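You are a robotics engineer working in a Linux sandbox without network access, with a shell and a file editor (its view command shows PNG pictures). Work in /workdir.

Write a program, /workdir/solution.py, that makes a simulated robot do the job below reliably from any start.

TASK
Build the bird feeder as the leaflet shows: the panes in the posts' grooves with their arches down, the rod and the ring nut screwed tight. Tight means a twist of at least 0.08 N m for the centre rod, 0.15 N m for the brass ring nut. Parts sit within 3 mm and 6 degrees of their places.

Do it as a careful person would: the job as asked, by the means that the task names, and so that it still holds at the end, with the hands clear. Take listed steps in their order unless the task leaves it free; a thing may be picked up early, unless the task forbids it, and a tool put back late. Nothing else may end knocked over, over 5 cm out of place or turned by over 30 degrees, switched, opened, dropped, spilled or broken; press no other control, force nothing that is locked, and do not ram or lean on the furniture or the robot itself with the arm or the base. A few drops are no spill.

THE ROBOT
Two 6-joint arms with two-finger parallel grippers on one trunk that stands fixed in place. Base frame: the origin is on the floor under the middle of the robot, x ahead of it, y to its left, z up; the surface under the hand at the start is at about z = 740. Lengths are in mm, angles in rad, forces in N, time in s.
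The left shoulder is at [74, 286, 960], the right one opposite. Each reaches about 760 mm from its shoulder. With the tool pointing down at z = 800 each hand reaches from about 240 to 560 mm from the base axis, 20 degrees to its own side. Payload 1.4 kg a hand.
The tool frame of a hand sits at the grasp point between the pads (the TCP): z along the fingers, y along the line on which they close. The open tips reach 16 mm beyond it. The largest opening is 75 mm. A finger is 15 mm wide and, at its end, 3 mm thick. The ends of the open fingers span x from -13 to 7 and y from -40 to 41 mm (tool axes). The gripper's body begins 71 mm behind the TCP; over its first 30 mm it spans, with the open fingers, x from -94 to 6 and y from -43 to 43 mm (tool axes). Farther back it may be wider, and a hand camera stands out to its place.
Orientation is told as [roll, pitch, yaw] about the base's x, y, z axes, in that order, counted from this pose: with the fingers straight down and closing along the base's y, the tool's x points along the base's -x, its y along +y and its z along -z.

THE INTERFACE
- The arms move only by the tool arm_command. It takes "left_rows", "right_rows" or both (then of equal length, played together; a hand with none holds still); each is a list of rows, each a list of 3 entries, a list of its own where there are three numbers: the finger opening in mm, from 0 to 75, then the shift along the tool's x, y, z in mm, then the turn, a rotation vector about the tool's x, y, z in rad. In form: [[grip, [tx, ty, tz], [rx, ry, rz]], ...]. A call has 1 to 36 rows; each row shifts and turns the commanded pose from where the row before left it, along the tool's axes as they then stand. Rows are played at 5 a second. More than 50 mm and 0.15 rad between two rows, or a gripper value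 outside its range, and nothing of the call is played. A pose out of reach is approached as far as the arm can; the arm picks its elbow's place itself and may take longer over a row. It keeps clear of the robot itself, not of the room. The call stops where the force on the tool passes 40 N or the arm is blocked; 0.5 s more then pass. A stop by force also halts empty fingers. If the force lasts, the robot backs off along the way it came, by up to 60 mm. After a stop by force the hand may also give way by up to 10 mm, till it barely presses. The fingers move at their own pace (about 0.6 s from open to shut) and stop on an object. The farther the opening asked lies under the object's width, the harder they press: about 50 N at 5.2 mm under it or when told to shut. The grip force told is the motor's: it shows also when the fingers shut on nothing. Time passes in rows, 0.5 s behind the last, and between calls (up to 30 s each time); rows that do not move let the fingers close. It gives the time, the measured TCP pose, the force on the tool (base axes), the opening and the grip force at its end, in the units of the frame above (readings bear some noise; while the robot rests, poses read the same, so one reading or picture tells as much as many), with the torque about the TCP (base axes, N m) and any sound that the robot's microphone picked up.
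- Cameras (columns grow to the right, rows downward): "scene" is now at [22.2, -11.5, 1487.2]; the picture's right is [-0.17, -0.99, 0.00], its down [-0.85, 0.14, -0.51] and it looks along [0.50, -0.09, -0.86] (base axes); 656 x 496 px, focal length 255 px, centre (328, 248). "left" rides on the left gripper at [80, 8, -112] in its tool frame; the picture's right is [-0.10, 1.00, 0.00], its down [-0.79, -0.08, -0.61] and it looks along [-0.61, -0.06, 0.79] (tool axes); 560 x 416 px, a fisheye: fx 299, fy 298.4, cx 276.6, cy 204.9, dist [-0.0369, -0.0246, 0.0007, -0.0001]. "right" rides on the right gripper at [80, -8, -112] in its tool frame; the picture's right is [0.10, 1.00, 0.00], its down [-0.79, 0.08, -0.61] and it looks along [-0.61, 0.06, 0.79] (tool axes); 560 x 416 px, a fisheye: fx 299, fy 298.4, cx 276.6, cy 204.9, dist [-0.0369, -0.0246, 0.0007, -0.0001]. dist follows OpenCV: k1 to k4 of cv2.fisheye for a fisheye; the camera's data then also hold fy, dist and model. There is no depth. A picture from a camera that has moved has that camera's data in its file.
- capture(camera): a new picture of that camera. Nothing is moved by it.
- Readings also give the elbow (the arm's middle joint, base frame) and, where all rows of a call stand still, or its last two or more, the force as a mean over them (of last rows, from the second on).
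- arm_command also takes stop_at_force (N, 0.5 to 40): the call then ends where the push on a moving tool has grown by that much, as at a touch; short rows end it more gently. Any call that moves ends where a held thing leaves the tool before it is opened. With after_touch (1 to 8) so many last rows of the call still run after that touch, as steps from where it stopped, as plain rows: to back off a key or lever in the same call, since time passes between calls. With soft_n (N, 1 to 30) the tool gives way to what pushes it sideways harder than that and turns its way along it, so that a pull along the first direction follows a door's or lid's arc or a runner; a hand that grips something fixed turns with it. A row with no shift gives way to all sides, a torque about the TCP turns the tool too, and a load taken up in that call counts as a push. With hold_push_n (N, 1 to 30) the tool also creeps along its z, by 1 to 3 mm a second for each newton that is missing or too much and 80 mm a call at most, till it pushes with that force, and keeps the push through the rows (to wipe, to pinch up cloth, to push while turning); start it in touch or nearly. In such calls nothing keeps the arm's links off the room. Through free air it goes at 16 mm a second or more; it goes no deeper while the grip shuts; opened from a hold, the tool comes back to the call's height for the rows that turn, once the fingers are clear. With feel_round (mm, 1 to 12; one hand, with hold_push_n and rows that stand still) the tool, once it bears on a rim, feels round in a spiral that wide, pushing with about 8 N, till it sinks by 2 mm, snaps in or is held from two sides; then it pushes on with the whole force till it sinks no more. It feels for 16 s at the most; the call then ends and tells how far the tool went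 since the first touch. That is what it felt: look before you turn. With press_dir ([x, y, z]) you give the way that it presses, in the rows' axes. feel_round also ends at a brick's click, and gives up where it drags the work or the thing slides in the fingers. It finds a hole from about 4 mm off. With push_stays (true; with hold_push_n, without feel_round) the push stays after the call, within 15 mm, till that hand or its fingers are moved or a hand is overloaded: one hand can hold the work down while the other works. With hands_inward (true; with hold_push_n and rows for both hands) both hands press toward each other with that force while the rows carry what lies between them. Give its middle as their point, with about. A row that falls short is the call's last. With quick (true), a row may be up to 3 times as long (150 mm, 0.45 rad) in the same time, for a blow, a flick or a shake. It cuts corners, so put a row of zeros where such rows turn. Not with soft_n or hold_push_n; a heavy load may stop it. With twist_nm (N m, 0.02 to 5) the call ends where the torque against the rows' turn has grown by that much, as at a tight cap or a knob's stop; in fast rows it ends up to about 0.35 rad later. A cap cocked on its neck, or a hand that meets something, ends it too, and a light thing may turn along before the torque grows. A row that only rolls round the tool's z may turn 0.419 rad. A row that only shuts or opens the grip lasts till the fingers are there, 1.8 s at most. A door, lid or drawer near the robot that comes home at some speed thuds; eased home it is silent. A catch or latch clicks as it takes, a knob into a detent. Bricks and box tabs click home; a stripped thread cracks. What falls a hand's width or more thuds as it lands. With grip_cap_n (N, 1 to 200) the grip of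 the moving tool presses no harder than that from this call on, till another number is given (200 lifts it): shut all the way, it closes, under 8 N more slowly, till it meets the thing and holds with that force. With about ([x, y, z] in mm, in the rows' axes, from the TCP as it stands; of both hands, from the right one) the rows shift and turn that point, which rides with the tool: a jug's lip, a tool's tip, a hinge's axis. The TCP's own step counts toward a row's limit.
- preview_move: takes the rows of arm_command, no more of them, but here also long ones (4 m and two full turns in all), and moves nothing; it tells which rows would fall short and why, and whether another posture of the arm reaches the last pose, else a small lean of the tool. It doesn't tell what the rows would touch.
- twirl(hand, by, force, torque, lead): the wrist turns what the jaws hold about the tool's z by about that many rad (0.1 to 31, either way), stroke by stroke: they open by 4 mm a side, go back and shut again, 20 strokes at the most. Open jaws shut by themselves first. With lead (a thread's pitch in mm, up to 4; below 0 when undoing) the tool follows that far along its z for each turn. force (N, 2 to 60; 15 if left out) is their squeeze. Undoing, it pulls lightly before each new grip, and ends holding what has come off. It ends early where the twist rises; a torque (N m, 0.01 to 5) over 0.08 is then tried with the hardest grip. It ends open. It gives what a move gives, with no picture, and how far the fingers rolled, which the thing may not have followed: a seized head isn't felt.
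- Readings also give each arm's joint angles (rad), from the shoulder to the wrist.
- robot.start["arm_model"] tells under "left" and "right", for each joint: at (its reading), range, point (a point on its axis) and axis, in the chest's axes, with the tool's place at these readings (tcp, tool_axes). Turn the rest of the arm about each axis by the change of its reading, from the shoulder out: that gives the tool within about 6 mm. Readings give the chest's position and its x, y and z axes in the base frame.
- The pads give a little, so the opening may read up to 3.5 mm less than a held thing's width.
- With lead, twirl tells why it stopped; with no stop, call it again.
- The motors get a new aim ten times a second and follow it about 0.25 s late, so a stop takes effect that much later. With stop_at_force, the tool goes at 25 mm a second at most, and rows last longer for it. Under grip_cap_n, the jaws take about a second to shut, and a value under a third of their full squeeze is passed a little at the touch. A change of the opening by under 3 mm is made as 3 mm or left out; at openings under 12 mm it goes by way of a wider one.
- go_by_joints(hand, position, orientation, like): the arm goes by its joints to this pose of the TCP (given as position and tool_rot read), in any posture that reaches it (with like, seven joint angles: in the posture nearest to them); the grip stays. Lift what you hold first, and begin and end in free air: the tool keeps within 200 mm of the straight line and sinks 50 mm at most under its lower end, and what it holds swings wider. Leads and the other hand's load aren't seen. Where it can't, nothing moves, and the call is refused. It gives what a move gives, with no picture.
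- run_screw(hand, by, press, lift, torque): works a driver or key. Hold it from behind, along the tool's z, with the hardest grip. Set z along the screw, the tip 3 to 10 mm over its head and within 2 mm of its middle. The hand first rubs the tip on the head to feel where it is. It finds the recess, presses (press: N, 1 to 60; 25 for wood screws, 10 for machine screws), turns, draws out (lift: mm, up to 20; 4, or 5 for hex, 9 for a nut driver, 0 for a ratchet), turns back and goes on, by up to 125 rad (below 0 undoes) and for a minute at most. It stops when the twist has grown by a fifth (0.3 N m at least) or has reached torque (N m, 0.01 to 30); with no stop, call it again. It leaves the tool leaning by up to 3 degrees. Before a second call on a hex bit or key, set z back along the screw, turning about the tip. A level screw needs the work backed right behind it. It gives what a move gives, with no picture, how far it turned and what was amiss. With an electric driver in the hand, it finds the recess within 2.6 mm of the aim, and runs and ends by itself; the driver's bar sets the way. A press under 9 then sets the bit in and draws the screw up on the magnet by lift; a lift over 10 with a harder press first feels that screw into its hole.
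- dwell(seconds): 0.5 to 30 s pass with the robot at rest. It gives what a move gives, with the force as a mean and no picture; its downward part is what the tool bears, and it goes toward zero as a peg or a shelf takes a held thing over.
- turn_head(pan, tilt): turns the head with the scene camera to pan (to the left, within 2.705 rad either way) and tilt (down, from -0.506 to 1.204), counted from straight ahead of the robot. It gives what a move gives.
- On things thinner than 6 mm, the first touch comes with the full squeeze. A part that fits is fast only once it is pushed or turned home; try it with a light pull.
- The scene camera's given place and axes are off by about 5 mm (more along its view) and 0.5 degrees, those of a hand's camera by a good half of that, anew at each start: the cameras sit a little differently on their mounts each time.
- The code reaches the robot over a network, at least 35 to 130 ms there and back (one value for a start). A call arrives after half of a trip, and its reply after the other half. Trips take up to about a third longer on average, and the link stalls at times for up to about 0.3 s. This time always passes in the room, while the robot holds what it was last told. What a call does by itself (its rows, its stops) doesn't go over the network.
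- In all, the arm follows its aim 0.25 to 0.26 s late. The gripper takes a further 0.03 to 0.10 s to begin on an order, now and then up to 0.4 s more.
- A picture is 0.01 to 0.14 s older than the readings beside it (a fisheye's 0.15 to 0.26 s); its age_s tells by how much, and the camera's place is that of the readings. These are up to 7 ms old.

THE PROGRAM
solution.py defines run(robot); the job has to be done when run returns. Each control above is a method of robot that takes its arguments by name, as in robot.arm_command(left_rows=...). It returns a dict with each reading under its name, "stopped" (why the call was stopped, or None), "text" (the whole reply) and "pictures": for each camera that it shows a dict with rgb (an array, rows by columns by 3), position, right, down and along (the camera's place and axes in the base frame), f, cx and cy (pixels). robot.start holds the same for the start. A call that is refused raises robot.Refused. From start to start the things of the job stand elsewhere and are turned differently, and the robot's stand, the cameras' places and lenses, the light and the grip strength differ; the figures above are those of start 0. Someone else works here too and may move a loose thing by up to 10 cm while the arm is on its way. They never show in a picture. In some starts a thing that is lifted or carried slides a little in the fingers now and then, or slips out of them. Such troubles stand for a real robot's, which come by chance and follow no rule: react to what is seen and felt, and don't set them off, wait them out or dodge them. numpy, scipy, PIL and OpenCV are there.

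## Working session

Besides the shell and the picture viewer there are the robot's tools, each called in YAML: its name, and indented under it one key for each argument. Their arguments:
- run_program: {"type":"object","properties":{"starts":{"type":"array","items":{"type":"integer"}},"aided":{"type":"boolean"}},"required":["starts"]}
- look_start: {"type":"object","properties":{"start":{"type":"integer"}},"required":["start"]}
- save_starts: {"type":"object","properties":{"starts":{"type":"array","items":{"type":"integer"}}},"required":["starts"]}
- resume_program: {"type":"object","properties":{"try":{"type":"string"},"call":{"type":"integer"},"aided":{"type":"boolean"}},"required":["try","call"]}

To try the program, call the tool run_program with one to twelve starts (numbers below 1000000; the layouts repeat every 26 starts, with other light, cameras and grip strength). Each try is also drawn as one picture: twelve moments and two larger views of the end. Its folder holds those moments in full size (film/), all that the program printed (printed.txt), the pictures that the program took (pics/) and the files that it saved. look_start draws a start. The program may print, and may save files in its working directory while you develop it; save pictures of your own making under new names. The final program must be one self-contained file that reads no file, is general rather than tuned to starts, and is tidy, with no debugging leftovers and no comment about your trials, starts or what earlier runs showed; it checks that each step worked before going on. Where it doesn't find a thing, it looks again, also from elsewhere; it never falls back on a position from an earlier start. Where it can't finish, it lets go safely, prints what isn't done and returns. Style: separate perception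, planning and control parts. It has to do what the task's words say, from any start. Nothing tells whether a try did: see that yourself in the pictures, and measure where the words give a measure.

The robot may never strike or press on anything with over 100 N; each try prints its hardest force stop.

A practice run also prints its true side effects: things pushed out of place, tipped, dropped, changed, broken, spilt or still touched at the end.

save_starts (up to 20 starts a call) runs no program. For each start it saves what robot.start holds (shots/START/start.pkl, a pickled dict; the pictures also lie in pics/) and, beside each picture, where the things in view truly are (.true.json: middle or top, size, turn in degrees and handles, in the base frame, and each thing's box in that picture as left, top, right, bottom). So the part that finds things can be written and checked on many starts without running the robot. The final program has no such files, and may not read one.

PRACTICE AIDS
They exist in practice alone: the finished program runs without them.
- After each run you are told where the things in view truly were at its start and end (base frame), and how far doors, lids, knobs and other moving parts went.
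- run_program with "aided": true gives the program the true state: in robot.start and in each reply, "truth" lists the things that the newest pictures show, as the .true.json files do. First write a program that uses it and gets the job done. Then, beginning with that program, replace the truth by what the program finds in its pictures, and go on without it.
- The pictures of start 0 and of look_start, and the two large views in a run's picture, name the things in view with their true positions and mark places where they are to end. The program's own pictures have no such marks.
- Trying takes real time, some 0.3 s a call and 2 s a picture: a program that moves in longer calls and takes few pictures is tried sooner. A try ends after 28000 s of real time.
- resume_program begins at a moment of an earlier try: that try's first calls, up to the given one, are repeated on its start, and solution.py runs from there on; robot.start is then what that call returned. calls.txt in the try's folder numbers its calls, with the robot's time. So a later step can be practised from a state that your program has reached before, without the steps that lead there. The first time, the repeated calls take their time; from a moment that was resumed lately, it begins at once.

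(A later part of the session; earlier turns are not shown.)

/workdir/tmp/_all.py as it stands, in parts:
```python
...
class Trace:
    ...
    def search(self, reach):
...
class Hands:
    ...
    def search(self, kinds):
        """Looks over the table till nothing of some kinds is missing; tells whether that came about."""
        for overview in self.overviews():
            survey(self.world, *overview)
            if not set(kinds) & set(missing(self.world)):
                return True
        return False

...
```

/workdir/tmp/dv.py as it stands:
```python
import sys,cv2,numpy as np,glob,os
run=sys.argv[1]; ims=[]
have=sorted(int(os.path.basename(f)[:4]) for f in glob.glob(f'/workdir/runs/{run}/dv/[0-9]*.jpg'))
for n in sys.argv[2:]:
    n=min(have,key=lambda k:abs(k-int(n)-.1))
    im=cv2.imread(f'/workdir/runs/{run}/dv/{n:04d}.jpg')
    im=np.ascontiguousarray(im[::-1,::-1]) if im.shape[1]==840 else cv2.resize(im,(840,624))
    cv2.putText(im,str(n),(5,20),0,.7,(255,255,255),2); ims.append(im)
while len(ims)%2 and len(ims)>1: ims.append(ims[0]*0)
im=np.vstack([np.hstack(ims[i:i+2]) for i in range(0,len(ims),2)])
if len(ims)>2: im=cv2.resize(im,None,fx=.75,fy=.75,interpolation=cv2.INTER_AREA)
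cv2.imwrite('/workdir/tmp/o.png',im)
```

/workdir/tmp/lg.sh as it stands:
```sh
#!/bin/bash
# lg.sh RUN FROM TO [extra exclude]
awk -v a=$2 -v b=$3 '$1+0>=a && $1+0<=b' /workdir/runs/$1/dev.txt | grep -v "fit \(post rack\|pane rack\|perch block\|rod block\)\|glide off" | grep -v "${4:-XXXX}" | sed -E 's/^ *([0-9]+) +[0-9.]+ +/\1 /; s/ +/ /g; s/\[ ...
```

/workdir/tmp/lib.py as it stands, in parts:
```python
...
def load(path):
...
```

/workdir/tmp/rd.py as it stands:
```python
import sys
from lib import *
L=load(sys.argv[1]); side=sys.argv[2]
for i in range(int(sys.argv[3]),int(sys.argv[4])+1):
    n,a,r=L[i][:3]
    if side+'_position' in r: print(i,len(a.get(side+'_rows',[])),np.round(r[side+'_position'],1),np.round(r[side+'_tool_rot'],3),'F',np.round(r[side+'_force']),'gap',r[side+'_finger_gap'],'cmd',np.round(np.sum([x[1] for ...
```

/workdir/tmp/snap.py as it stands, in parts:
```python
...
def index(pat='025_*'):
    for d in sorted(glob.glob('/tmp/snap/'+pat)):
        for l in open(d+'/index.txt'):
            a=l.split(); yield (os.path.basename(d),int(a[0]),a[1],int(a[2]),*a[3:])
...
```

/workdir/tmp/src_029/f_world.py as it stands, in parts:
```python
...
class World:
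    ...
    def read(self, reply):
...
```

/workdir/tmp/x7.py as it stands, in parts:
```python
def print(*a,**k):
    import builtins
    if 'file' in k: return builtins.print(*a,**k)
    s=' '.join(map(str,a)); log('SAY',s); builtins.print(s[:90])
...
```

```bash
cd /workdir/tmp; ./lg.sh 032_start42 743 800 "glide\|fit perch [LR]" | head -64; OMP_NUM_THREADS=1 python3 dv.py 032_start42 767 783 786 791
```

```text
743 fit+ perch L n42 sh0.40/0.39 su0 d[1.5 0.9 1.5][1 -3 -1]
743 approach
746 fit base L n56 sh0.77/0.74 su6 d[0.3 1.6 0 ][1 2 -3]
746 fit+ perch L n43 sh0.41/0.40 su0 d[-0.2 -0.6 -0.5][-12 -6 7]
748 fit base R n126 sh0.74/0.72 su5 d[0.8 1.1 -0.4][1 2 -0]
748 fit frame R n50 sh0.48/0.54 su0 d[0 0 0.1][0 0 0]
748 fit+ perch R n28 sh0.47/0.48 su2 d[-9.7 -0.3 0.4][-15 -8 6]
748 -> None h 40.6 err[-1.2 1.79][9 -6 6] bias[0 0 0]
748 descend 28.50
749 -> None h 28.2 err[0.22 -0.62][-1 3 -2] bias[-0.1 0.4 0 ]
749 align 13.50 [0 0]
754 fit base L n47 sh0.66/0.66 su2 d[0.2 0.4 -0.1][0 2 -2]
754 fit+ perch L n32 sh0.29/0.34 su0 d[-3.1 1 0.9][14 9 -5]
755 fit base R n115 sh0.78/0.75 su1 d[0.1 -0.1 -0 ][-0 1 -1]
755 fit frame R n50 sh0.50/0.56 su1 d[-0 0.1 0.1][-0 0 0]
755 fit+ perch R n29 sh0.49/0.49 su2 d[-10.3 0.1 1.5][-23 46 -32]
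755 -> None h 14.3 err[0.19 -0.49][0 4 -8] bias[0.4 0.5 1.7]
755 probe 11.00
758 -> True h 4.6 err[0.94 -0.13][0 4 -2] bias[0.4 0.5 1.7]
758 descend 0.00
759 -> None h -0.1 err[0.18 -1.52][-4 6 -1] bias[0.3 1.4 1.7]
760 leave
760 let_go left 11.80
761 grip (19.80) left tcp[423.2 68.6 800.6] gap19.7 F 0.0 M 0.01 -0.01 spring 0.02
763 fit base R n113 sh0.75/0.72 su0 d[0 -0.1 -0 ][-0 0 -1]
763 fit frame R n50 sh0.57/0.61 su1 d[-0.2 0.1 0.1][-0 0 -0]
767 fit base L n65 sh0.80/0.79 su2 d[-0.2 0.4 0.6][0 -1 1]
767 fit frame L n118 sh0.65/0.63 su2 d[-0.1 -0.1 -0.7][1 -2 -1]
769 fit base L n115 sh0.88/0.85 su3 d[0.5 0.2 0.1][3 -1 2]
769 find perch left
769 track_down perch
771 fit base L n142 sh0.78/0.73 su3 d[-0.5 -0.6 -0.6][-2 0 -2]
771 fit frame L n145 sh0.77/0.75 su2 d[-0.3 0.1 0.1][-2 -1 -1]
773 fit base L n73 sh0.70/0.68 su2 d[-0.6 -0.8 -0.4][-1 2 1]
773 fit frame L n195 sh0.76/0.72 su4 d[-0.2 -0.3 -0 ][1 1 -2]
773 LIKELY perch 2 shots share 0.74 merit 93 lead 5 [416 79 778] [-0.07 -0.34 0.94]
775 fit base L n67 sh0.74/0.69 su4 d[1.2 0.3 -0.1][1 -2 3]
775 fit frame L n136 sh0.78/0.76 su2 d[0.1 0.2 0.6][-3 1 0]
777 fit base L n67 sh0.75/0.71 su0 d[-0.2 0.3 0.2][0 0 -1]
777 fit frame L n95 sh0.67/0.66 su2 d[-0.3 0.1 -0.4][0 -1 -1]
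779 fit base L n120 sh0.88/0.85 su1 d[-0.4 -0.1 -0.3][0 0 -0]
779 fit frame L n179 sh0.76/0.71 su3 d[-0.4 -0.1 -0 ][0 -1 -1]
779 LIKELY perch 5 shots share 0.73 merit 216 lead 13 [415 78 799] [-0.01 -0.33 -0.94]
781 fit base L n114 sh0.84/0.83 su10 d[1.6 0 0.3][1 -4 4]
781 fit frame L n162 sh0.77/0.73 su3 d[0.2 -0.1 -0.1][0 3 -0]
783 fit base L n43 sh0.61/0.68 su3 d[0.6 -1.2 -0.4][-2 -1 1]
783 fit frame L n203 sh0.75/0.69 su2 d[0.2 0 0.2][-3 0 1]
783 LIKELY perch 7 shots share 0.79 merit 338 lead 8 [424 78 775] [-0 0.39 0.92]
783 TROUBLE the perch doesn't sit in its place
783 SAY Trying again: the perch doesn't sit in its place
783 advance
783 install (perch,perch)
783 bring perch ([-0 -83 39])
783 take right[10 11 27]z[-0.8 -0.42 -0.42] perch
784 close_on right[10 11 27]z[-0.8 -0.42 -0.42] perch
789 grip (0,200.00) right tcp[427.2 69.2 797.8] gap10.5 F 50.2 M 0.0 0.01 spring -0.01
792 fit base R n53 sh0.64/0.68 su2 d[0.4 -0.1 0.7][-0 -2 1]
792 put_down right [321.1 -217.8 753.7]
795 let_go right 11.50 14
796 grip (25.50) right tcp[337.4 -203.5 780.3] gap25.5 F 0.1 M -0.05 -0.03 spring -0.01
797 find perch
797 track_down perch
```

View /workdir/tmp/o.png

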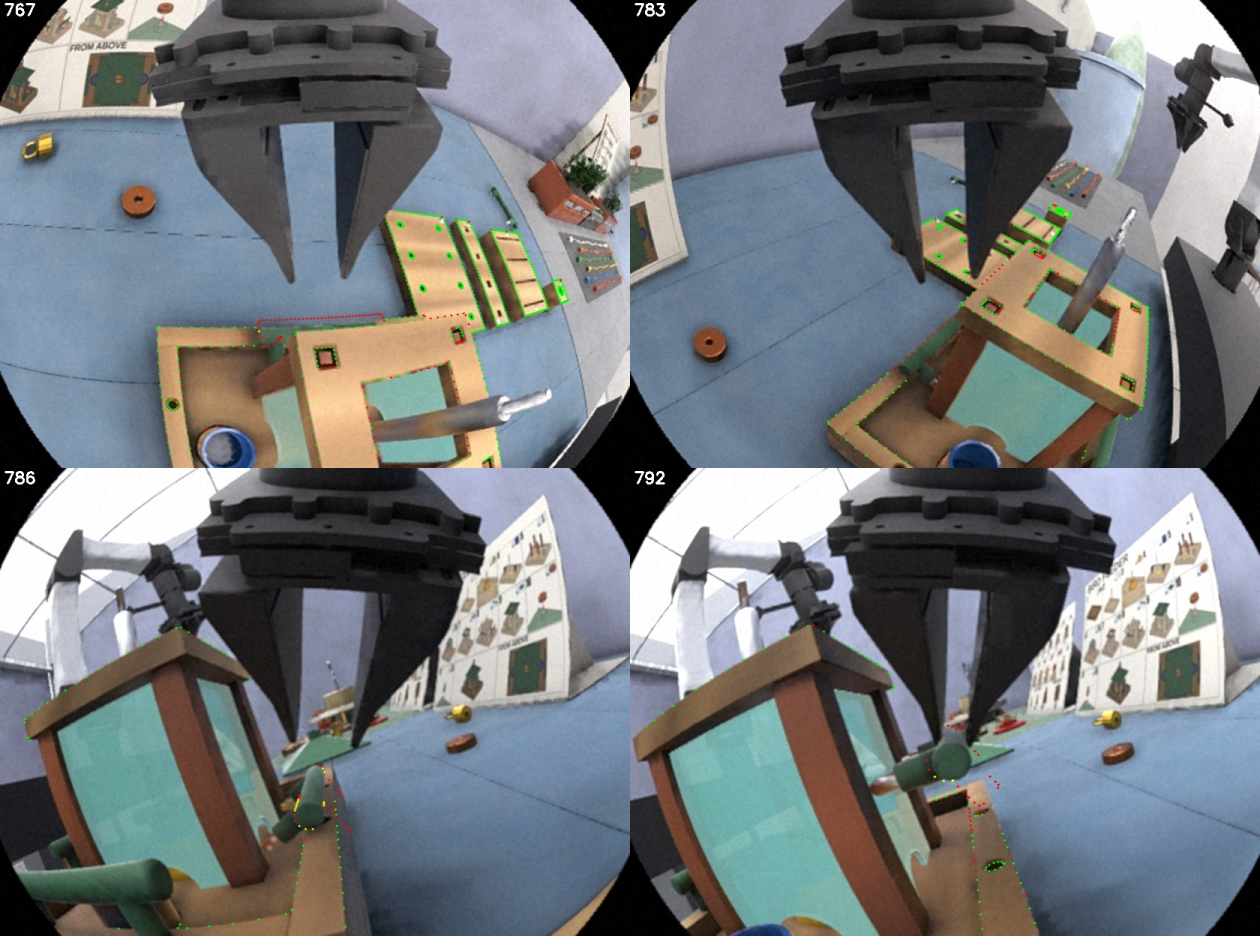

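```bash
cd /workdir/tmp; cat > f1.py <<'E'
import re,glob,sys,collections
rows=[]
for f in sorted(sum([glob.glob('/workdir/runs/%s_start*/dev.txt'%r) for r in sys.argv[1:]],[])):
    L=open(f).read().splitlines(); kind=None
    for i,l in enumerate(L):
        m=re.search(r' bring (\w+)',l)
        if m: kind=m.group(1)
        if l.rstrip().endswith(' approach'):
            sh=[]; out='?'; probed=False
            for j in range(i+1,len(L)):
                x=L[j]
                if ' probe ' in x: probed=True
                m=re.search(r'fit\+? %s ([LR]) n(\d+) sh([\d.]+)/([\d.]+)'%kind,x)
                if m and not probed: sh.append((m.group(1),int(m.group(2)),float(m.group(3))))
                if 'CHECKPOINT' in x: out='ok'; break
                if 'SAY' in x: out=x[x.index('SAY')+18:][:40]; break
            best={c:max([s for a,n,s in sh if a==c and n>15],default=0) for c in 'LR'}
            rows.append((kind,max(best.values()),min(best.values()),out,f.split('/')[3],l.split()[0]))
for k in sorted({r[0] for r in rows}):
    R=sorted(r for r in rows if r[0]==k)
    print(k,len(R),'lowest ok:',[(r[1],r[2]) for r in R if r[3]=='ok'][:6])
    for r in R:
        if r[3]!='ok' and k!='roof': print('    ',r[1:])
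E
python3 f1.py 032 026 027; sed -n 126,230p ../src/f_world.py
```

```text
cone 23 lowest ok: [(0.81, 0.79), (0.82, 0.64), (0.82, 0.78), (0.82, 0.79), (0.84, 0.73), (0.84, 0.78)]
cup 49 lowest ok: [(0.52, 0), (0.52, 0.51), (0.53, 0), (0.58, 0), (0.58, 0.55), (0.58, 0.56)]
     (0.6, 0, "the cup doesn't sit in its place", '032_start39', '190')
     (0.7, 0.53, "the cup doesn't come onto its line", '032_start43', '226')
     (0.76, 0.75, 'the cup sticks on its way down', '032_start30', '373')
frame 22 lowest ok: [(0.73, 0.73), (0.76, 0.51), (0.77, 0.74), (0.77, 0.77), (0.78, 0.48), (0.78, 0.59)]
nut 18 lowest ok: [(0.55, 0), (0.68, 0), (0.69, 0.62), (0.69, 0.68), (0.73, 0.72), (0.76, 0.68)]
pane 93 lowest ok: [(0.76, 0.75), (0.78, 0.66), (0.78, 0.74), (0.79, 0.76), (0.8, 0.73), (0.8, 0.76)]
     (0.84, 0.83, 'the pane sticks on its way down', '032_start41', '447')
     (0.88, 0.88, "the pane doesn't come onto its line", '032_start40', '432')
     (0.9, 0.7, 'the pane sticks on its way down', '032_start40', '521')
perch 101 lowest ok: [(0.69, 0.68), (0.71, 0), (0.73, 0.71), (0.73, 0.71), (0.74, 0), (0.75, 0.72)]
     (0.49, 0.41, "the perch doesn't sit in its place", '032_start42', '743')
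     (0.75, 0, 'the perch sticks on its way down', '032_start34', '711')
     (0.75, 0, 'the perch sticks on its way down', '032_start34', '730')
     (0.81, 0, 'the perch sticks on its way down', '032_start27', '658')
     (0.81, 0.68, 'the perch sticks on its way down', '032_start43', '666')
     (0.82, 0.72, 'the perch sticks on its way down', '032_start42', '635')
     (0.82, 0.77, 'the perch sticks on its way down', '032_start40', '678')
     (0.83, 0.77, 'the perch sticks on its way down', '032_start40', '751')
     (0.84, 0.65, 'the perch sticks on its way down', '032_start42', '649')
     (0.84, 0.81, 'the perch sticks on its way down', '032_start39', '566')
     (0.84, 0.83, 'the perch sticks on its way down', '032_start35', '652')
post 93 lowest ok: [(0.75, 0.42), (0.77, 0.62), (0.79, 0), (0.79, 0), (0.8, 0), (0.8, 0)]
     (0, 0, 'the right arm stopped: stopped in row 8 ', '032_start32', '335')
rod 24 lowest ok: [(0.82, 0.81), (0.84, 0.79), (0.85, 0.79), (0.86, 0.8), (0.86, 0.84), (0.87, 0.83)]
     (0.88, 0.79, "the rod doesn't get tight", '032_start30', '70')
roof 29 lowest ok: [(0.9, 0.88), (0.91, 0.9), (0.93, 0.88), (0.93, 0.88), (0.93, 0.9), (0.93, 0.9)]
washer 20 lowest ok: [(0.75, 0.62), (0.77, 0.76), (0.78, 0.76), (0.78, 0.77), (0.79, 0.72), (0.79, 0.76)]
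     (0, 0, 'the left arm stopped: stopped in row 5 (', '032_start35', '770')
        return math.sqrt(np.linalg.eigvalsh(self.estimate.spread(node, reference)[:3, :3])[-1])

    def solids(self):
        return self.things + [self.plate] + self.left.body + self.right.body

    def blinds(self):
        """All that may hide a thing from a camera."""
        return [node for node in self.solids() if node.name != "camera"]

    def try_fit(self, view, thing, extra=0.0, start=None):
        """Fits a thing in a view, within what is known of it and an extra covariance: gives a Sighting.

        With start, a pose at which it already lies on its edges, there is no wide search.
        """
        others = self.blinds()
        before = self.estimate.spread(thing, view.node) + np.diag(self.SLACK ** 2) + extra
        belief = Belief(thing, before)
        reach, twist = pixel_doubt(view, thing, before)
        if start is not None:
            thing.t, reach = start, 0
        elif reach > 4:
            turns = np.linspace(-twist, twist, 2 * int(twist / 0.03) + 1) if twist > 0.03 else (0.0,)
            slide_into_place(view, thing, belief, others, min(round(reach), 36), turns)
        trace = fit(view, thing, belief, others, (7, 5, 3, 2) if reach > 8 else (4, 3, 2))
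        shares, t, change = (trace.share(), trace.fair_share()), thing.t, offset(belief.mean, thing.t)
        thing.t = belief.mean
        return Sighting(len(trace.points), *shares, change @ belief.weight @ change, reach, t,
                        (thing, view.node, before, change, belief.covariance))

    def rival(self, view, thing, poses):
        """Which of some other poses of a thing suits a view best: by how much better than its own, and as fitted."""
        t, sightings = thing.t, []
        for each in [t, *poses]:
            thing.t = each
            sightings.append(self.try_fit(view, thing, np.diag(self.SLACK ** 2) * 20, each))
        thing.t = t
        best = max(sightings[1:], key=worth)
        return (worth(best) - worth(sightings[0])) * (best.share > 0.5), best.t

    def measure(self, view, thing, least=0.5, wider=None, axes=None, start=None):
        """Improves the estimate by a thing's edges in a view; tells whether the thing was seen.

        With wider, a spread along and round its axes or those of a pose in its frame, it may have moved unnoticed.
        """
        seen = self.try_fit(view, thing, start=start)
        if wider is not None and seen.count > 20 and (seen.fair < 0.65 or seen.surprise > 20):
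            root = (np.eye(6) if axes is None else adjoint(axes)) * wider
            moved = self.try_fit(view, thing, root @ root.T)
            better = moved.fair > seen.fair + (-0.03 if seen.surprise > 20 else 0.2)
            if better and moved.count >= 25 and moved.share > max(least, 0.5) and moved.surprise < 30:
                self.estimate.doubt(thing, wider, axes=axes)
                seen = moved
        if seen.share < least or seen.surprise > 40:
            return False
        self.estimate.learn(*seen.result)
        return True

    def measure_held(self, view, thing):
        """Measures a thing that may have turned in the fingers, or slid down between them."""
        if self.try_fit(view, thing).fair < 0.72:
            down = unit(thing.parent.world()[2, :3] * (-1, 0, -1))
            gain, t = self.rival(view, thing, moved_by(thing.t, np.outer(range(3, 22, 3), down)))
            if gain > (16 if thing.kind is ROD else 12):
                thing.t = t
                self.estimate.doubt(thing, 0.3 * self.SLIP, axes=inv(t))
        return self.measure(view, thing, 0.4, self.SLIP, inv(thing.t))

    def take_bearings(self, view, arm):
        """Corrects an arm's errors by the firm things that its camera shows; gives those."""
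        marks = self.of_kind(BASE)
        if marks and not self.measure(view, marks[0], wider=self.NUDGE):
            seen = self.try_fit(view, marks[0], np.diag(self.ASTRAY ** 2))
            if seen.count > 150 and seen.share > 0.75:
                self.doubt_links(arm, 0.5)
                self.estimate.doubt(marks[0], self.NUDGE)
            if seen.count <= 150 or seen.share <= 0.75 or not self.measure(view, marks[0]):
                marks = []
        marks += [thing for thing in self.of_kind(FRAME, ROOF) if thing.seat is not None and self.measure(view, thing, 0.6)]
        for holder in sorted(self.of_kind(PERCH_BLOCK, *STOCK), key=lambda thing: -len(thing.shape.edges)):
            seen = self.try_fit(view, holder)
            plain = seen.share > 0.6 if seen.reach < 8 else seen.share > 0.8 and (seen.count > 90 or marks)
            if plain and seen.surprise < 25:
                self.estimate.learn(*seen.result)
                marks.append(holder)
        return marks


Sighting = collections.namedtuple("Sighting", "count share fair surprise reach t result")


def worth(sighting):
    """How much a fit speaks for a pose, counted in edge points."""
    return 50 * sighting.fair + sighting.share * (sighting.count + 6) - sighting.count / 2


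def pixel_doubt(view, thing, covariance):
    """How far, in pixels, a thing may show from where it is expected, and how far turned."""
    t, middle = thing.world(), thing.shape.middle
    sight = carry(inv(t), view.eye()) - middle
    moves = adjoint(pose(-middle))
    covariance = moves @ covariance @ moves.T
    across = np.eye(3) - np.outer(unit(sight), unit(sight))
    slide = math.sqrt(np.linalg.eigvalsh(across @ covariance[:3, :3] @ across)[-1])
    twist = math.sqrt(unit(sight) @ covariance[3:, 3:] @ unit(sight))
    return 3 * slide * view.focal[0] / norm(sight), min(3 * twist, 0.3)
```

```bash
cd /workdir/tmp; cat > f2.py <<'E'
import re,glob,sys
from lib import *
for f in sorted(glob.glob('/workdir/runs/%s_start*/dev.txt'%sys.argv[1])):
    L=open(f).read().splitlines(); log=None
    for i,l in enumerate(L):
        if 'TROUBLE' in l and 'sticks' in l and 'roof' not in l:
            n=int(l.split()[0]); run=f.split('/')[3]
            prev=[x for x in L[i-8:i] if '->' in x or 'descend' in x or 'stir' in x][-3:]
            print(run,n,l.split('TROUBLE')[1][:12],' | '.join(re.sub(r' +',' ',x[12:]).strip().replace('.0 ',' ').replace('. ',' ') for x in prev)[:170])
            log=log or load(run); a=log[n][1]; side='left' if 'left_rows' in a else 'right'
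            p=[np.array(log[k][2][side+'_position']) for k in (n-1,n)]
            print('     moved',(p[1]-p[0]).round(1),'F',np.round(log[n][2][side+'_force']),'rot',np.round(log[n][2][side+'_tool_rot'],2))
E
OMP_NUM_THREADS=1 python3 f2.py 032
```

```text
032_start27 675  the perch s stir 11.00 1.00 | -> True h 7.7 err[ 2.04 -1.16][-6 -8 -2.] bias[-1.2 -1.6 0.2] | descend 0.00
     moved [ 0.2  0.5 -1.3] F [-1. -0.  1.] rot [-0.09 -0.6   1.66]
032_start30 397  the cup sti stir 10.00 1.00 | -> True h 7.2 err[0.39 0.08][-1 -6 -4.] bias[-0.3 -0.9 0.2] | descend 0.00
     moved [-0.1 -0.2 -0.9] F [-1. -3.  4.] rot [-0.07 -0.82  1.9 ]
032_start34 729  the perch s stir 11.00 1.00 | -> True h 8.4 err[-0.11 0.68][ 4 -2 -4.] bias[ 1.4 -1.1 -0.4] | descend 0.00
     moved [ 1.6 -0.3 -2.3] F [ 2. -0.  3.] rot [-0.6   0.08 -0.02]
032_start34 745  the perch s stir 11.00 1.00 | -> True h 6.9 err[-1.74 -0.23][ 3 9 -3.] bias[ 0.3 -1.9 -1 ] | descend 0.00
     moved [ 0.2 -0.8 -1.2] F [1. 1. 3.] rot [-0.6   0.06 -0.02]
032_start35 667  the perch s -> None h 13.5 err[-0.25 0.19][-10 5 3.] bias[ 1 1.1 -0.1] | -> True h 6.7 err[0.48 0.12][-17 9 9.] bias[ 1 1.1 -0.1] | descend 0.00
     moved [ 0.  -0.1 -1.2] F [-1. -2.  3.] rot [ 1.49 -0.08 -0.1 ]
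032_start39 585  the perch s stir 11.00 1.00 | -> True h 7.3 err[ 0.91 -0.28][-2 1 -1.] bias[ 0.2 1 -0.6] | descend 0.00
     moved [ 0.2 -0.8 -1.1] F [-1. -1.  2.] rot [ 1.45 -0.07  0.03]
032_start40 572  the pane st -> None h 46.1 err[-0.15 0.17][ 6 -1 -1.] bias[ 1.2 -0.8 -1.7] | -> None h 46.2 err[-0.12 0.24][ 6 -1 -2.] bias[ 1.2 -0.8 -1.7] | descend 1.00
     moved [ -2.6   1.7 -14.3] F [-0. -1.  2.] rot [-0.06 -0.86  1.54]
032_start40 692  the perch s -> None h 14.9 err[-0.46 -0.67][-3 -0 -5.] bias[-0.9 0.6 -0 ] | -> True h 6.7 err[0.92 0.07][-5 -3 4.] bias[-0.9 0.6 -0 ] | descend 0.00
     moved [-0.4 -0.6 -0.7] F [-2. -2.  3.] rot [ 1.49 -0.06  0.16]
032_start40 777  the perch s stir 11.00 1.00 | -> True h 5.5 err[-0.47 0.99][ 6 2 -3.] bias[-0.3 1.2 0.1] | descend 0.00
     moved [ 0.3  0.  -0.2] F [-2.  1.  3.] rot [0.37 0.74 1.82]
032_start41 475  the pane st -> None h 46.4 err[0.64 0.88][-0 -1 -2.] bias[ 1 0.2 -0.1] | descend 1.00
     moved [  0.2   0.9 -14.3] F [0. 1. 1.] rot [-0.01  0.27  3.13]
032_start42 648  the perch s -> None h 14.5 err[-0.67 0.1 ][-5 4 -4.] bias[-0.3 1.4 -0.4] | -> True h 6.5 err[-0.26 -0.71][-7 8 2.] bias[-0.3 1.4 -0.4] | descend 0.00
     moved [-0.3 -0.6 -0.8] F [-1. -1.  3.] rot [ 1.45 -0.08  0.02]
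032_start42 662  the perch s -> None h 14 err[ 0.05 -0.17][-1 -4 2.] bias[0.4 0.5 0 ] | -> True h 6.4 err[ 0.31 -1.07][-8 2 9.] bias[0.4 0.5 0 ] | descend 0.00
     moved [-0.1 -0.8 -0.6] F [-2. -2.  3.] rot [ 1.45 -0.08  0.03]
032_start43 683  the perch s stir 11.00 1.00 | -> True h 7.5 err[ 0.34 -0.17][-5 -2 -5.] bias[-1.9 0.5 0.5] | descend 0.00
     moved [-0.3  0.6 -0.8] F [-1.  1.  0.] rot [-1.5  -0.1   0.14]
```

```bash
cd /workdir; cd tmp; ./lg.sh 032_start41 440 500 "glide\|fit base\|fit post" | head -60;  OMP_NUM_THREADS=1 python3 rd.py 032_start41 right 470 477
```

```text
441 fit pane R n50 sh0.89/0.83 su4 d[0.4 -0.1 0.1][-33 13 3]
444 grip (0,200.00) right tcp[537.1 -306.4 844.6] gap2.1 F 52.6 M 0.02 0.0 spring 0.0
447 fit pane R n30 sh0.83/0.80 su0 d[-1.8 0.3 0 ][2 16 -4]
447 fit pane R n30 sh0.83/0.80 su0 d[-1.8 0.3 0 ][2 16 -4]
447 approach
449 fit pane R n28 sh0.82/0.80 su5 d[-0 -0.4 0 ][-4 0 -2]
449 fit pane R n28 sh0.82/0.80 su5 d[-0 -0.4 0 ][-4 0 -2]
451 fit pane L n76 sh0.77/0.75 su3 d[0.2 0.2 0.3][1 -30 1]
451 fit pane L n76 sh0.77/0.75 su3 d[0.2 0.2 0.3][1 -30 1]
451 -> None h 140.9 err[1.29 1.31][-6 -35 -7] bias[0 0 0]
451 descend 117.50
452 -> None h 118.5 err[-1.78 -0.09][1 4 2] bias[1 0.1 0 ]
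452 align 102.50 [0 0]
455 fit pane R n30 sh0.83/0.80 su1 d[-0 -0.2 0 ][-3 0 1]
455 fit pane R n30 sh0.83/0.80 su1 d[-0 -0.2 0 ][-3 0 1]
456 fit pane L n51 sh0.82/0.79 su1 d[-0.3 -0.1 0.3][-0 -0 -1]
456 fit pane L n51 sh0.82/0.79 su1 d[-0.3 -0.1 0.3][-0 -0 -1]
459 fit pane R n30 sh0.83/0.80 su0 d[-0 -0 0][-1 0 0]
459 fit pane R n30 sh0.83/0.80 su0 d[-0 -0 0][-1 0 0]
460 fit pane L n51 sh0.82/0.81 su1 d[-0 -0.1 -0.2][0 2 -0]
460 fit pane L n51 sh0.82/0.81 su1 d[-0 -0.1 -0.2][0 2 -0]
463 fit pane R n30 sh0.83/0.80 su0 d[-0 -0 0][-0 0 -0]
463 fit pane R n30 sh0.83/0.80 su0 d[-0 -0 0][-0 0 -0]
464 fit pane L n51 sh0.84/0.82 su1 d[-0 -0.2 -0.2][0 1 -1]
464 fit pane L n51 sh0.84/0.82 su1 d[-0 -0.2 -0.2][0 1 -1]
464 -> None h 104.0 err[-0.23 -0.09][-3 2 1] bias[0.7 0.6 -0.1]
464 probe 100.00
467 -> True h 93.8 err[-0.25 0.67][0 2 0] bias[0.7 0.6 -0.1]
467 run_in_grooves
467 descend 90.00
468 -> None h 90.7 err[-0.47 0.16][-1 3 1] bias[0.9 0.5 -0.1]
469 descend 45
471 -> None h 46.4 err[0.32 0.53][-0 3 -2] bias[1 0.2 -0.1]
473 -> None h 46.4 err[0.64 0.88][-0 -1 -2] bias[1 0.2 -0.1]
473 descend 1.00
475 TROUBLE the pane sticks on its way down
476 SAY Trying again: the pane sticks on its way down
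476 advance
476 install (pane)
476 bring pane ([0 45 25])
476 approach
479 fit pane R n28 sh0.82/0.80 su0 d[-0 -0 0][-0 0 -0]
479 fit pane R n28 sh0.82/0.80 su0 d[-0 -0 0][-0 0 -0]
481 fit pane L n74 sh0.79/0.76 su0 d[-0.1 0.2 -0.1][1 4 0]
481 fit pane L n74 sh0.79/0.76 su0 d[-0.1 0.2 -0.1][1 4 0]
481 -> None h 144.6 err[-1.22 0.87][-8 10 0] bias[0 0 0]
481 descend 117.50
482 -> None h 118.7 err[0.65 0.12][2 0 2] bias[-0.4 -0.1 0 ]
482 align 102.50 [0 0]
484 fit pane R n30 sh0.83/0.80 su0 d[-0 -0.1 0 ][-1 0 -0]
484 fit pane R n30 sh0.83/0.80 su0 d[-0 -0.1 0 ][-1 0 -0]
485 fit pane L n63 sh0.84/0.83 su2 d[0.2 0 -0.1][-0 -4 -0]
485 fit pane L n63 sh0.84/0.83 su2 d[0.2 0 -0.1][-0 -4 -0]
488 fit pane R n30 sh0.83/0.80 su0 d[-0 0 0][-0 -0 0]
488 fit pane R n30 sh0.83/0.80 su0 d[-0 0 0][-0 -0 0]
489 fit pane L n63 sh0.88/0.86 su1 d[0.1 0.1 -0.1][-0 -1 0]
489 fit pane L n63 sh0.88/0.86 su1 d[0.1 0.1 -0.1][-0 -1 0]
489 -> None h 102.3 err[-0.43 -0.17][1 3 2] bias[-0.9 -0.3 -1 ]
489 probe 100.00
492 -> True h 91.5 err[0.14 0.65][5 3 2] bias[-0.9 -0.3 -1 ]
470 7 [309.7  94.3 929.6] [-0.009  0.269  3.127] F [ 0. -1.  1.] gap 2.1 cmd [-11.2  -1.3  32. ] 
471 5 [308.9  94.1 912. ] [-0.007  0.267  3.129] F [ 0.  1. -1.] gap 2.1 cmd [-4.5 -0.  15.1] 
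474 7 [308.8  95.4 885. ] [-0.009  0.269  3.129] F [-0.  1.  1.] gap 2.1 cmd [-7.7 -0.9 27.8] 
475 5 [309.   96.3 870.7] [-0.01   0.27   3.129] F [0. 1. 1.] gap 2.1 cmd [-4.1  0.1 14.9] 
476 16 [311.5  92.2 989.8] [-0.016  0.275  3.126] F [-0. -2. -0.] gap 2.1 cmd [  37.1    0.  -117.3] 
477 0 [311.3  92.4 989.9] [-0.016  0.275  3.126] F [-1. -1. -1.] gap 2.1 cmd [0 0 0] 
```

```bash
cd /workdir/tmp; for x in "42 649" "42 677" "27 676" "35 668" "39 586" "40 693" "43 684" "34 730"; do set -- $x; ./lg.sh 032_start$1 $2 $(($2+6)) "glide\|fit base" | grep "fit.* perch [LR]" | uniq | head -3; echo; done; cat ../src/i_route.py | sed -n '/def room_for/,/^def straight/p' | head -120
```

```text
652 fit perch R n55 sh0.62/0.66 su2 d[0 -0.3 -0 ][2 -0 0]
654 fit perch L n69 sh0.84/0.86 su0 d[0.3 0.3 -0.1][-1 -0 0]

677 fit perch R n58 sh0.81/0.82 su6 d[-0.3 0.8 -0.1][3 -1 -1]
679 fit perch R n55 sh0.57/0.63 su1 d[-0 -0.2 0 ][0 -1 -1]
679 fit+ perch R n53 sh0.71/0.76 su0 d[-1.2 -2.4 -0.4][5 10 -34]

678 fit perch R n48 sh0.76/0.73 su2 d[0 0.1 -0.1][5 -0 -1]
680 fit perch L n68 sh0.86/0.89 su9 d[-3.8 -0.1 1.4][-0 18 6]

671 fit perch R n54 sh0.73/0.78 su2 d[-0 -0.1 -0.2][0 1 -0]
673 fit perch L n64 sh0.83/0.83 su0 d[-0.6 0.2 -0.1][3 -1 2]

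589 fit perch R n54 sh0.63/0.67 su1 d[0 -0.3 -0 ][-2 -0 2]
589 fit perch R n54 sh0.80/0.80 su1 d[-0.5 -1.2 -0.1][2 5 -19]
591 fit perch L n53 sh0.73/0.77 su7 d[1.3 3.5 0.4][4 -11 58]

696 fit perch R n41 sh0.79/0.81 su1 d[0 -0.1 -0.1][-1 1 -1]
698 fit perch L n58 sh0.75/0.75 su1 d[-0.7 0.7 -0.1][-2 2 -10]

687 fit perch L n58 sh0.67/0.71 su3 d[0.1 -0.4 -0 ][2 -3 -2]
689 fit perch R n79 sh0.82/0.78 su0 d[-0.1 0.1 0 ][2 -2 11]

732 fit perch L n46 sh0.67/0.68 su1 d[-0.1 0.1 -0.3][-2 2 0]
736 fit perch L n49 sh0.75/0.70 su1 d[-0.1 0.4 -0.4][1 -2 1]

def room_for(world, arm, without=()):
    """What an arm has to keep clear of."""
    nodes = world.solids() + world.zones
    return Room([n for n in nodes if not n.hangs_on(arm.links[0]) and not any(n is other for other in without)])


def load_of(arm):
    return arm.held and (arm.held.shape, arm.held.t)


def travel(a, b):
    """A measure, in mm, of the way between postures."""
    return np.linalg.norm((a - b) * (380, 380, 380, 300, 300, 280), axis=-1)


def folded(arm, heading):
    """A posture with the hand drawn in, high up and pointing down."""
    return vec(-arm.side * heading, 0.0, 1.55, 1.35, PI / 2, 0.0)


def via_postures(arm, ends, rng):
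    """Postures that may lead round obstacles between two others."""
    postures = []
    for q in ends:
        t = arm.forward(q)
        inward = unit((arm.foot - t[:3, 3]) * (1, 1, 0))
        ways = [Z, Z + 0.8 * inward, -t[:3, 2], inward + 0.3 * Z]
        poses = moved_by(t, [way * length for way in ways for length in (35, 90, 170)])
        raised, room = arm.inverse(poses, 2)
        postures += list(raised[room > 0.02]) + [folded(arm, -arm.side * q[0])]
        postures += [q - vec(0, back, 0, 0, 0, 0) for back in (0.2, 0.45)]
    blend = ends[0] + rng.uniform(-0.1, 1.1, (24, 1)) * (ends[1] - ends[0])
    postures += list(blend + rng.normal((0, -0.35, 0, 0, 0, 0), (0.2, 0.2, 0.3, 0.3, 0.25, 0.4), (24, 6)))
    postures = np.array(postures)
    return postures[arm.room(postures) > 0.02]


def way_out(room, arm, q, gap, load):
    """A short, straight path from a posture to where there is more room, and the clearance along it."""
    t, paths = arm.forward(q), []
    for way in (Z, -t[:3, 2], Z + 0.6 * unit((arm.foot - t[:3, 3]) * (1, 1, 0))):
        postures = np.vstack([q, arm.inverse(moved_by(t, np.outer(np.arange(8, 130, 8), unit(way))), 3)[0]])
        clear, smooth = room.clearance(arm, postures, gap, load), np.r_[True, travel(postures[1:], postures[:-1]) < 60]
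        good = smooth & (clear > min(clear[0] - 1.5, 8)) & (arm.room(postures) >= min(arm.room(q), 0.02))
        worth = np.where(np.logical_and.accumulate(good), np.minimum(clear, 19) - 0.15 * np.arange(len(clear)), -np.inf)
        paths.append((worth.max(), postures[:worth.argmax() + 1], clear[:worth.argmax() + 1]))
    return max(paths, key=first)[1:]


def plan_route(room, arm, start, goal, gap, load):
    """A clear route from one posture to another: legs, each a dense path of postures and the clearance along it."""

    def leg(a, b, margin, ends):
        postures = np.linspace(a, b, int(travel(a, b) / 14) + 2)
        clear = room.clearance(arm, postures, gap, load)
        needed = np.minimum(margin, np.min([at - 1.5 + 0.008 * margin * travel(postures, q) for q, at in ends], 0))
        return (postures, clear) if (clear >= needed).all() else None

    direct = leg(start, goal, 18, zip((start, goal), room.clearance(arm, np.array([start, goal]), gap, load)))
    if direct:
        return [direct]
    out, back = (way_out(room, arm, q, gap, load) for q in (start, goal))
    ends = [(postures[-1], clear[-1]) for postures, clear in (out, back)]
    for seed, margin in enumerate((18, 10, 4, 2)):
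        vias = via_postures(arm, [q for q, _ in ends], np.random.default_rng(seed))
        nodes = np.vstack([q for q, _ in ends] + [vias[room.clearance(arm, vias, gap, load) > margin / 2]])
        costs, legs = travel(nodes[:, None], nodes) + 100, {}
        while len(legs) < 60 + 30 * seed:
            total, before = dijkstra(costs, indices=1, return_predecessors=True)
            if total[0] > 1e5:
                break
            chain = [0]
            while chain[-1] != 1:
                chain.append(before[chain[-1]])
            for a, b in zip(chain, chain[1:]):
                if (a, b) not in legs:
                    legs[a, b] = leg(nodes[a], nodes[b], margin, ends)
                if legs[a, b] is None:
                    costs[a, b] = costs[b, a] = 1e6
                    break
            else:
                route = [out] + [legs[pair] for pair in zip(chain, chain[1:])] + [(back[0][::-1], back[1][::-1])]
                return [each for each in route if len(each[0]) > 1]
    raise Trouble("no clear way for the %s arm" % arm.name)


def paced(arm, postures, top):
    """The postures, a row apart, that run along a dense path from rest to rest, at up to top mm a row."""
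    tools = arm.forward(postures, nominal=True)
    turns = np.linalg.norm(np.diff(tools[:, :3, :3], axis=0), axis=(1, 2)) / math.sqrt(2)
    way = np.r_[0, np.cumsum(np.maximum(np.linalg.norm(np.diff(tools[:, :3, 3], axis=0), axis=1), 330 * turns) + 1e-6)]
    s = np.linspace(0, way[-1], 200)
    top = np.interp(s, way, np.broadcast_to(top, way.shape))
    speed = np.sqrt((top[None] ** 2 + 30 * np.abs(s[:, None] - s)).min(1))
    speed = np.minimum(speed, np.sqrt(30 * np.minimum(s, way[-1] - s) + 25))
    time = np.r_[0, np.cumsum(np.diff(s) * 2 / (speed[1:] + speed[:-1]))]
    at = np.interp(np.linspace(0, time[-1], int(time[-1]) + 2)[1:], time, s)
    return np.stack([np.interp(at, way, column) for column in postures.T], 1)


def straight(arm, a, b):
```

```bash
cd /workdir; sed -n '/^def missing/,$p' src/g_find.py; sed -n '/^def rediscover/,/^def niches/p' src/g_find.py | head -40; sed -n '/^def litter/,/^def [a-k]/p' src/k_site.py; tmp/lg.sh 032_start42 663 677 "fit base" | awk '{print $1,$3,$4,$5,$6}' | tr '\n' ';'
```

```text
def missing(world):
    """The kinds of which too few are known; what comes in a holder counts only once that is known."""
    awaited = [STOCK[holder][0] for holder in STOCK if not world.of_kind(holder)]
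    return [kind for kind, count in WANTED.items() if len(world.of_kind(kind)) < count and kind not in awaited]


def survey(world, view, middle, reach, cell):
    """Adds the missing things that a view shows round a point."""
    ground = unexplained(world, view, middle, reach, cell)
    for kind in missing(world):
        while kind in missing(world):
            found = candidates(world, ground, kind)
            if not found:
                break
            _, t, holder = found[0]
            if kind in STOCK:
                t = flat(*t[:3, 3], wrap(yaw_of(t), 2 * PI / kind.folds))
            added = [Thing(kind, t)]
            put(world, added[0], t, holder, 4 * cell)
            added[0].astray = kind in SEATS and any(kind is other for other, _ in world.refuted)
            if kind in STOCK:
                part, depth, places = STOCK[kind]
                for place in places:
                    added.append(Thing(part, place))
                    world.stand(added[-1], added[0], place, depth)
            world.things += added
            if kind.shape.radius > 70:
                world.measure(view, added[0])
            for thing in added:
                ground.cover(thing, 8)


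def rediscover(world, view, thing):
    """Looks for a thing round where it was thought to be; tells whether it was found, and takes in where."""
    was, trials = thing.middle(), []
    ground = unexplained(world, view, was, 130 + thing.shape.radius, 1.5 + thing.shape.radius / 150, thing)
    others = [node for node in world.blinds() if not node.hangs_on(thing)]
    for score, t, holder in candidates(world, ground, thing.kind)[:4] + [(0.6, *niche) for niche in niches(world, thing, 90)]:
        t = min(t @ thing.kind.spins, key=lambda each: norm(offset(thing.t, each)[3:]))
        double = Node(t, holder, thing.shape)
        belief = Belief(double, np.diag(vec(4, 4, 4, 0.05, 0.05, 0.05) ** 2))
        share = fit(view, double, belief, others + [double], (7, 5, 3, 2)).share()
        if share > 0.45:
            trials.append((score + share - norm(carry(double.world(), thing.shape.middle) - was) / 500, t, double))
    if not trials:
        return False
    _, t, double = max(trials, key=first)
    if thing.parent is double.parent and world.try_fit(view, thing, start=double.t).surprise < 12:
        if world.measure(view, thing, 0.45, start=double.t):
            return True
    put(world, thing, t, double.parent, 20.0)
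    return world.measure(view, thing, 0.45, start=double.t)
def rediscover(world, view, thing):
    """Looks for a thing round where it was thought to be; tells whether it was found, and takes in where."""
    was, trials = thing.middle(), []
    ground = unexplained(world, view, was, 130 + thing.shape.radius, 1.5 + thing.shape.radius / 150, thing)
    others = [node for node in world.blinds() if not node.hangs_on(thing)]
    for score, t, holder in candidates(world, ground, thing.kind)[:4] + [(0.6, *niche) for niche in niches(world, thing, 90)]:
        t = min(t @ thing.kind.spins, key=lambda each: norm(offset(thing.t, each)[3:]))
        double = Node(t, holder, thing.shape)
        belief = Belief(double, np.diag(vec(4, 4, 4, 0.05, 0.05, 0.05) ** 2))
        share = fit(view, double, belief, others + [double], (7, 5, 3, 2)).share()
        if share > 0.45:
            trials.append((score + share - norm(carry(double.world(), thing.shape.middle) - was) / 500, t, double))
    if not trials:
        return False
    _, t, double = max(trials, key=first)
    if thing.parent is double.parent and world.try_fit(view, thing, start=double.t).surprise < 12:
        if world.measure(view, thing, 0.45, start=double.t):
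            return True
    put(world, thing, t, double.parent, 20.0)
    return world.measure(view, thing, 0.45, start=double.t)
def litter(world, wanted):
    """The other loose parts that lie on or against the feeder, or over a wanted one: the highest first."""
    feeder = Room([thing for thing in world.things if thing is world.base or thing.seat is not None])
    above = Room([Node(t, None, wanted.shape) for t in moved_by(wanted.world(), np.outer((6, 15, 30), Z))])
    loose = [thing for thing in world.of_kind(*SEATS)
             if thing is not wanted and thing.seat is None and not thing.started and not world.holder(thing)]
    things = [thing for thing in loose for t in [thing.world()[None]]
              if feeder.gaps(thing.shape, t)[0] < 3 or above.gaps(thing.shape, t)[0] < -1.5]
    return sorted(things, key=lambda thing: -thing.middle()[2])


def plan_drag(world, way):
    """The hold on the base's rim that takes it farthest along a way, and through how many of its poses."""
    room, best = still_room(world, [world.base]), []
    grasps = all_grasps(BASE).reshape(-1, 4, 4)
    widths, along = np.tile(BASE.widths, 2), unit(way[-1, :3, 3] - way[0, :3, 3])
    lever = np.abs(cross((way[0] @ grasps)[:, :3, 3] - way[0, :3, 3], along)[:, 2])
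    for arm in world.arms:
        costs = np.array([grasp_costs(arm, room, BASE, t, grasps, widths + TAKE_GAP, 0) for t in way[::2]])
        costs = np.maximum.accumulate(costs, 0)
        total = costs + np.tile(BASE.costs, 2) + lever / 60 + 6 * np.linspace(1, 0, len(costs))[:, None]
        if len(costs) > 1:
            total[0] = np.inf
        reached, i = cheapest(total)
        count = len(way) if reached == len(costs) - 1 else 2 * reached + 1
        best.append((total[reached, i], Hold(arm, grasps[i], widths[i]), count))
    if not np.isfinite(min(best, key=first)[0]):
        raise Trouble("no hold on the base")
    return min(best, key=first)[1:]
663 Trying again: the perch;663    ;663    ;663 (perch,cup,cup)   ;666 perch L n60 sh0.56/0.59;666 cup L n68 sh0.59/0.62;668 perch L n24 sh0.57/0.55;668 cup L n26 sh0.34/0.33;670 frame L n43 sh0.71/0.71;670 perch L n41 sh0.83/0.87;670 cup L n67 sh0.73/0.76;673 perch R n58 sh0.73/0.77;673 cup R n25 sh0.35/0.42;675 perch R n36 sh0.67/0.71;675 cup R n42 sh0.73/0.76;677 perch R n58 sh0.81/0.82;677 cup R n35 sh0.66/0.71;677 (perch,perch,perch)   ;677 perch ([-113 0 39],[-0;677    ;
```

```bash
cd /workdir; ls; ls runs | tail -30; wc -l src/*; cat build.py
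```

```text
build.py
pics
runs
shots
solution.py
src
start0
tmp
028_start3
028_start4
028_start5
028_start6
029_start10
029_start11
029_start12
029_start13
029_start8
029_start9
030_start12
030_start3
031_start11
031_start12
031_start15
031_start16
031_start19
031_start8
032_start27
032_start30
032_start31
032_start32
032_start33
032_start34
032_start35
032_start39
032_start40
032_start41
032_start42
032_start43
   160 src/a_geom.py
   156 src/b_shape.py
    54 src/c_robot.py
   353 src/c_things.py
   231 src/d_vision.py
   180 src/e_arm.py
   230 src/f_world.py
   276 src/g_find.py
   191 src/h_lost.py
   216 src/i_route.py
   384 src/j_grasp.py
    82 src/k_site.py
   119 src/m_drive.py
   250 src/n_skills.py
   314 src/o_fit.py
   256 src/p_job.py
  3452 total
import glob,sys
src=''.join(open(f).read() for f in sorted(glob.glob('/workdir/src/[a-z]_*.py')))
for f in sys.argv[1:]: src+='\n\n'+open(f).read()
compile(src,'solution.py','exec')
open('/workdir/solution.py','w').write(src)
```

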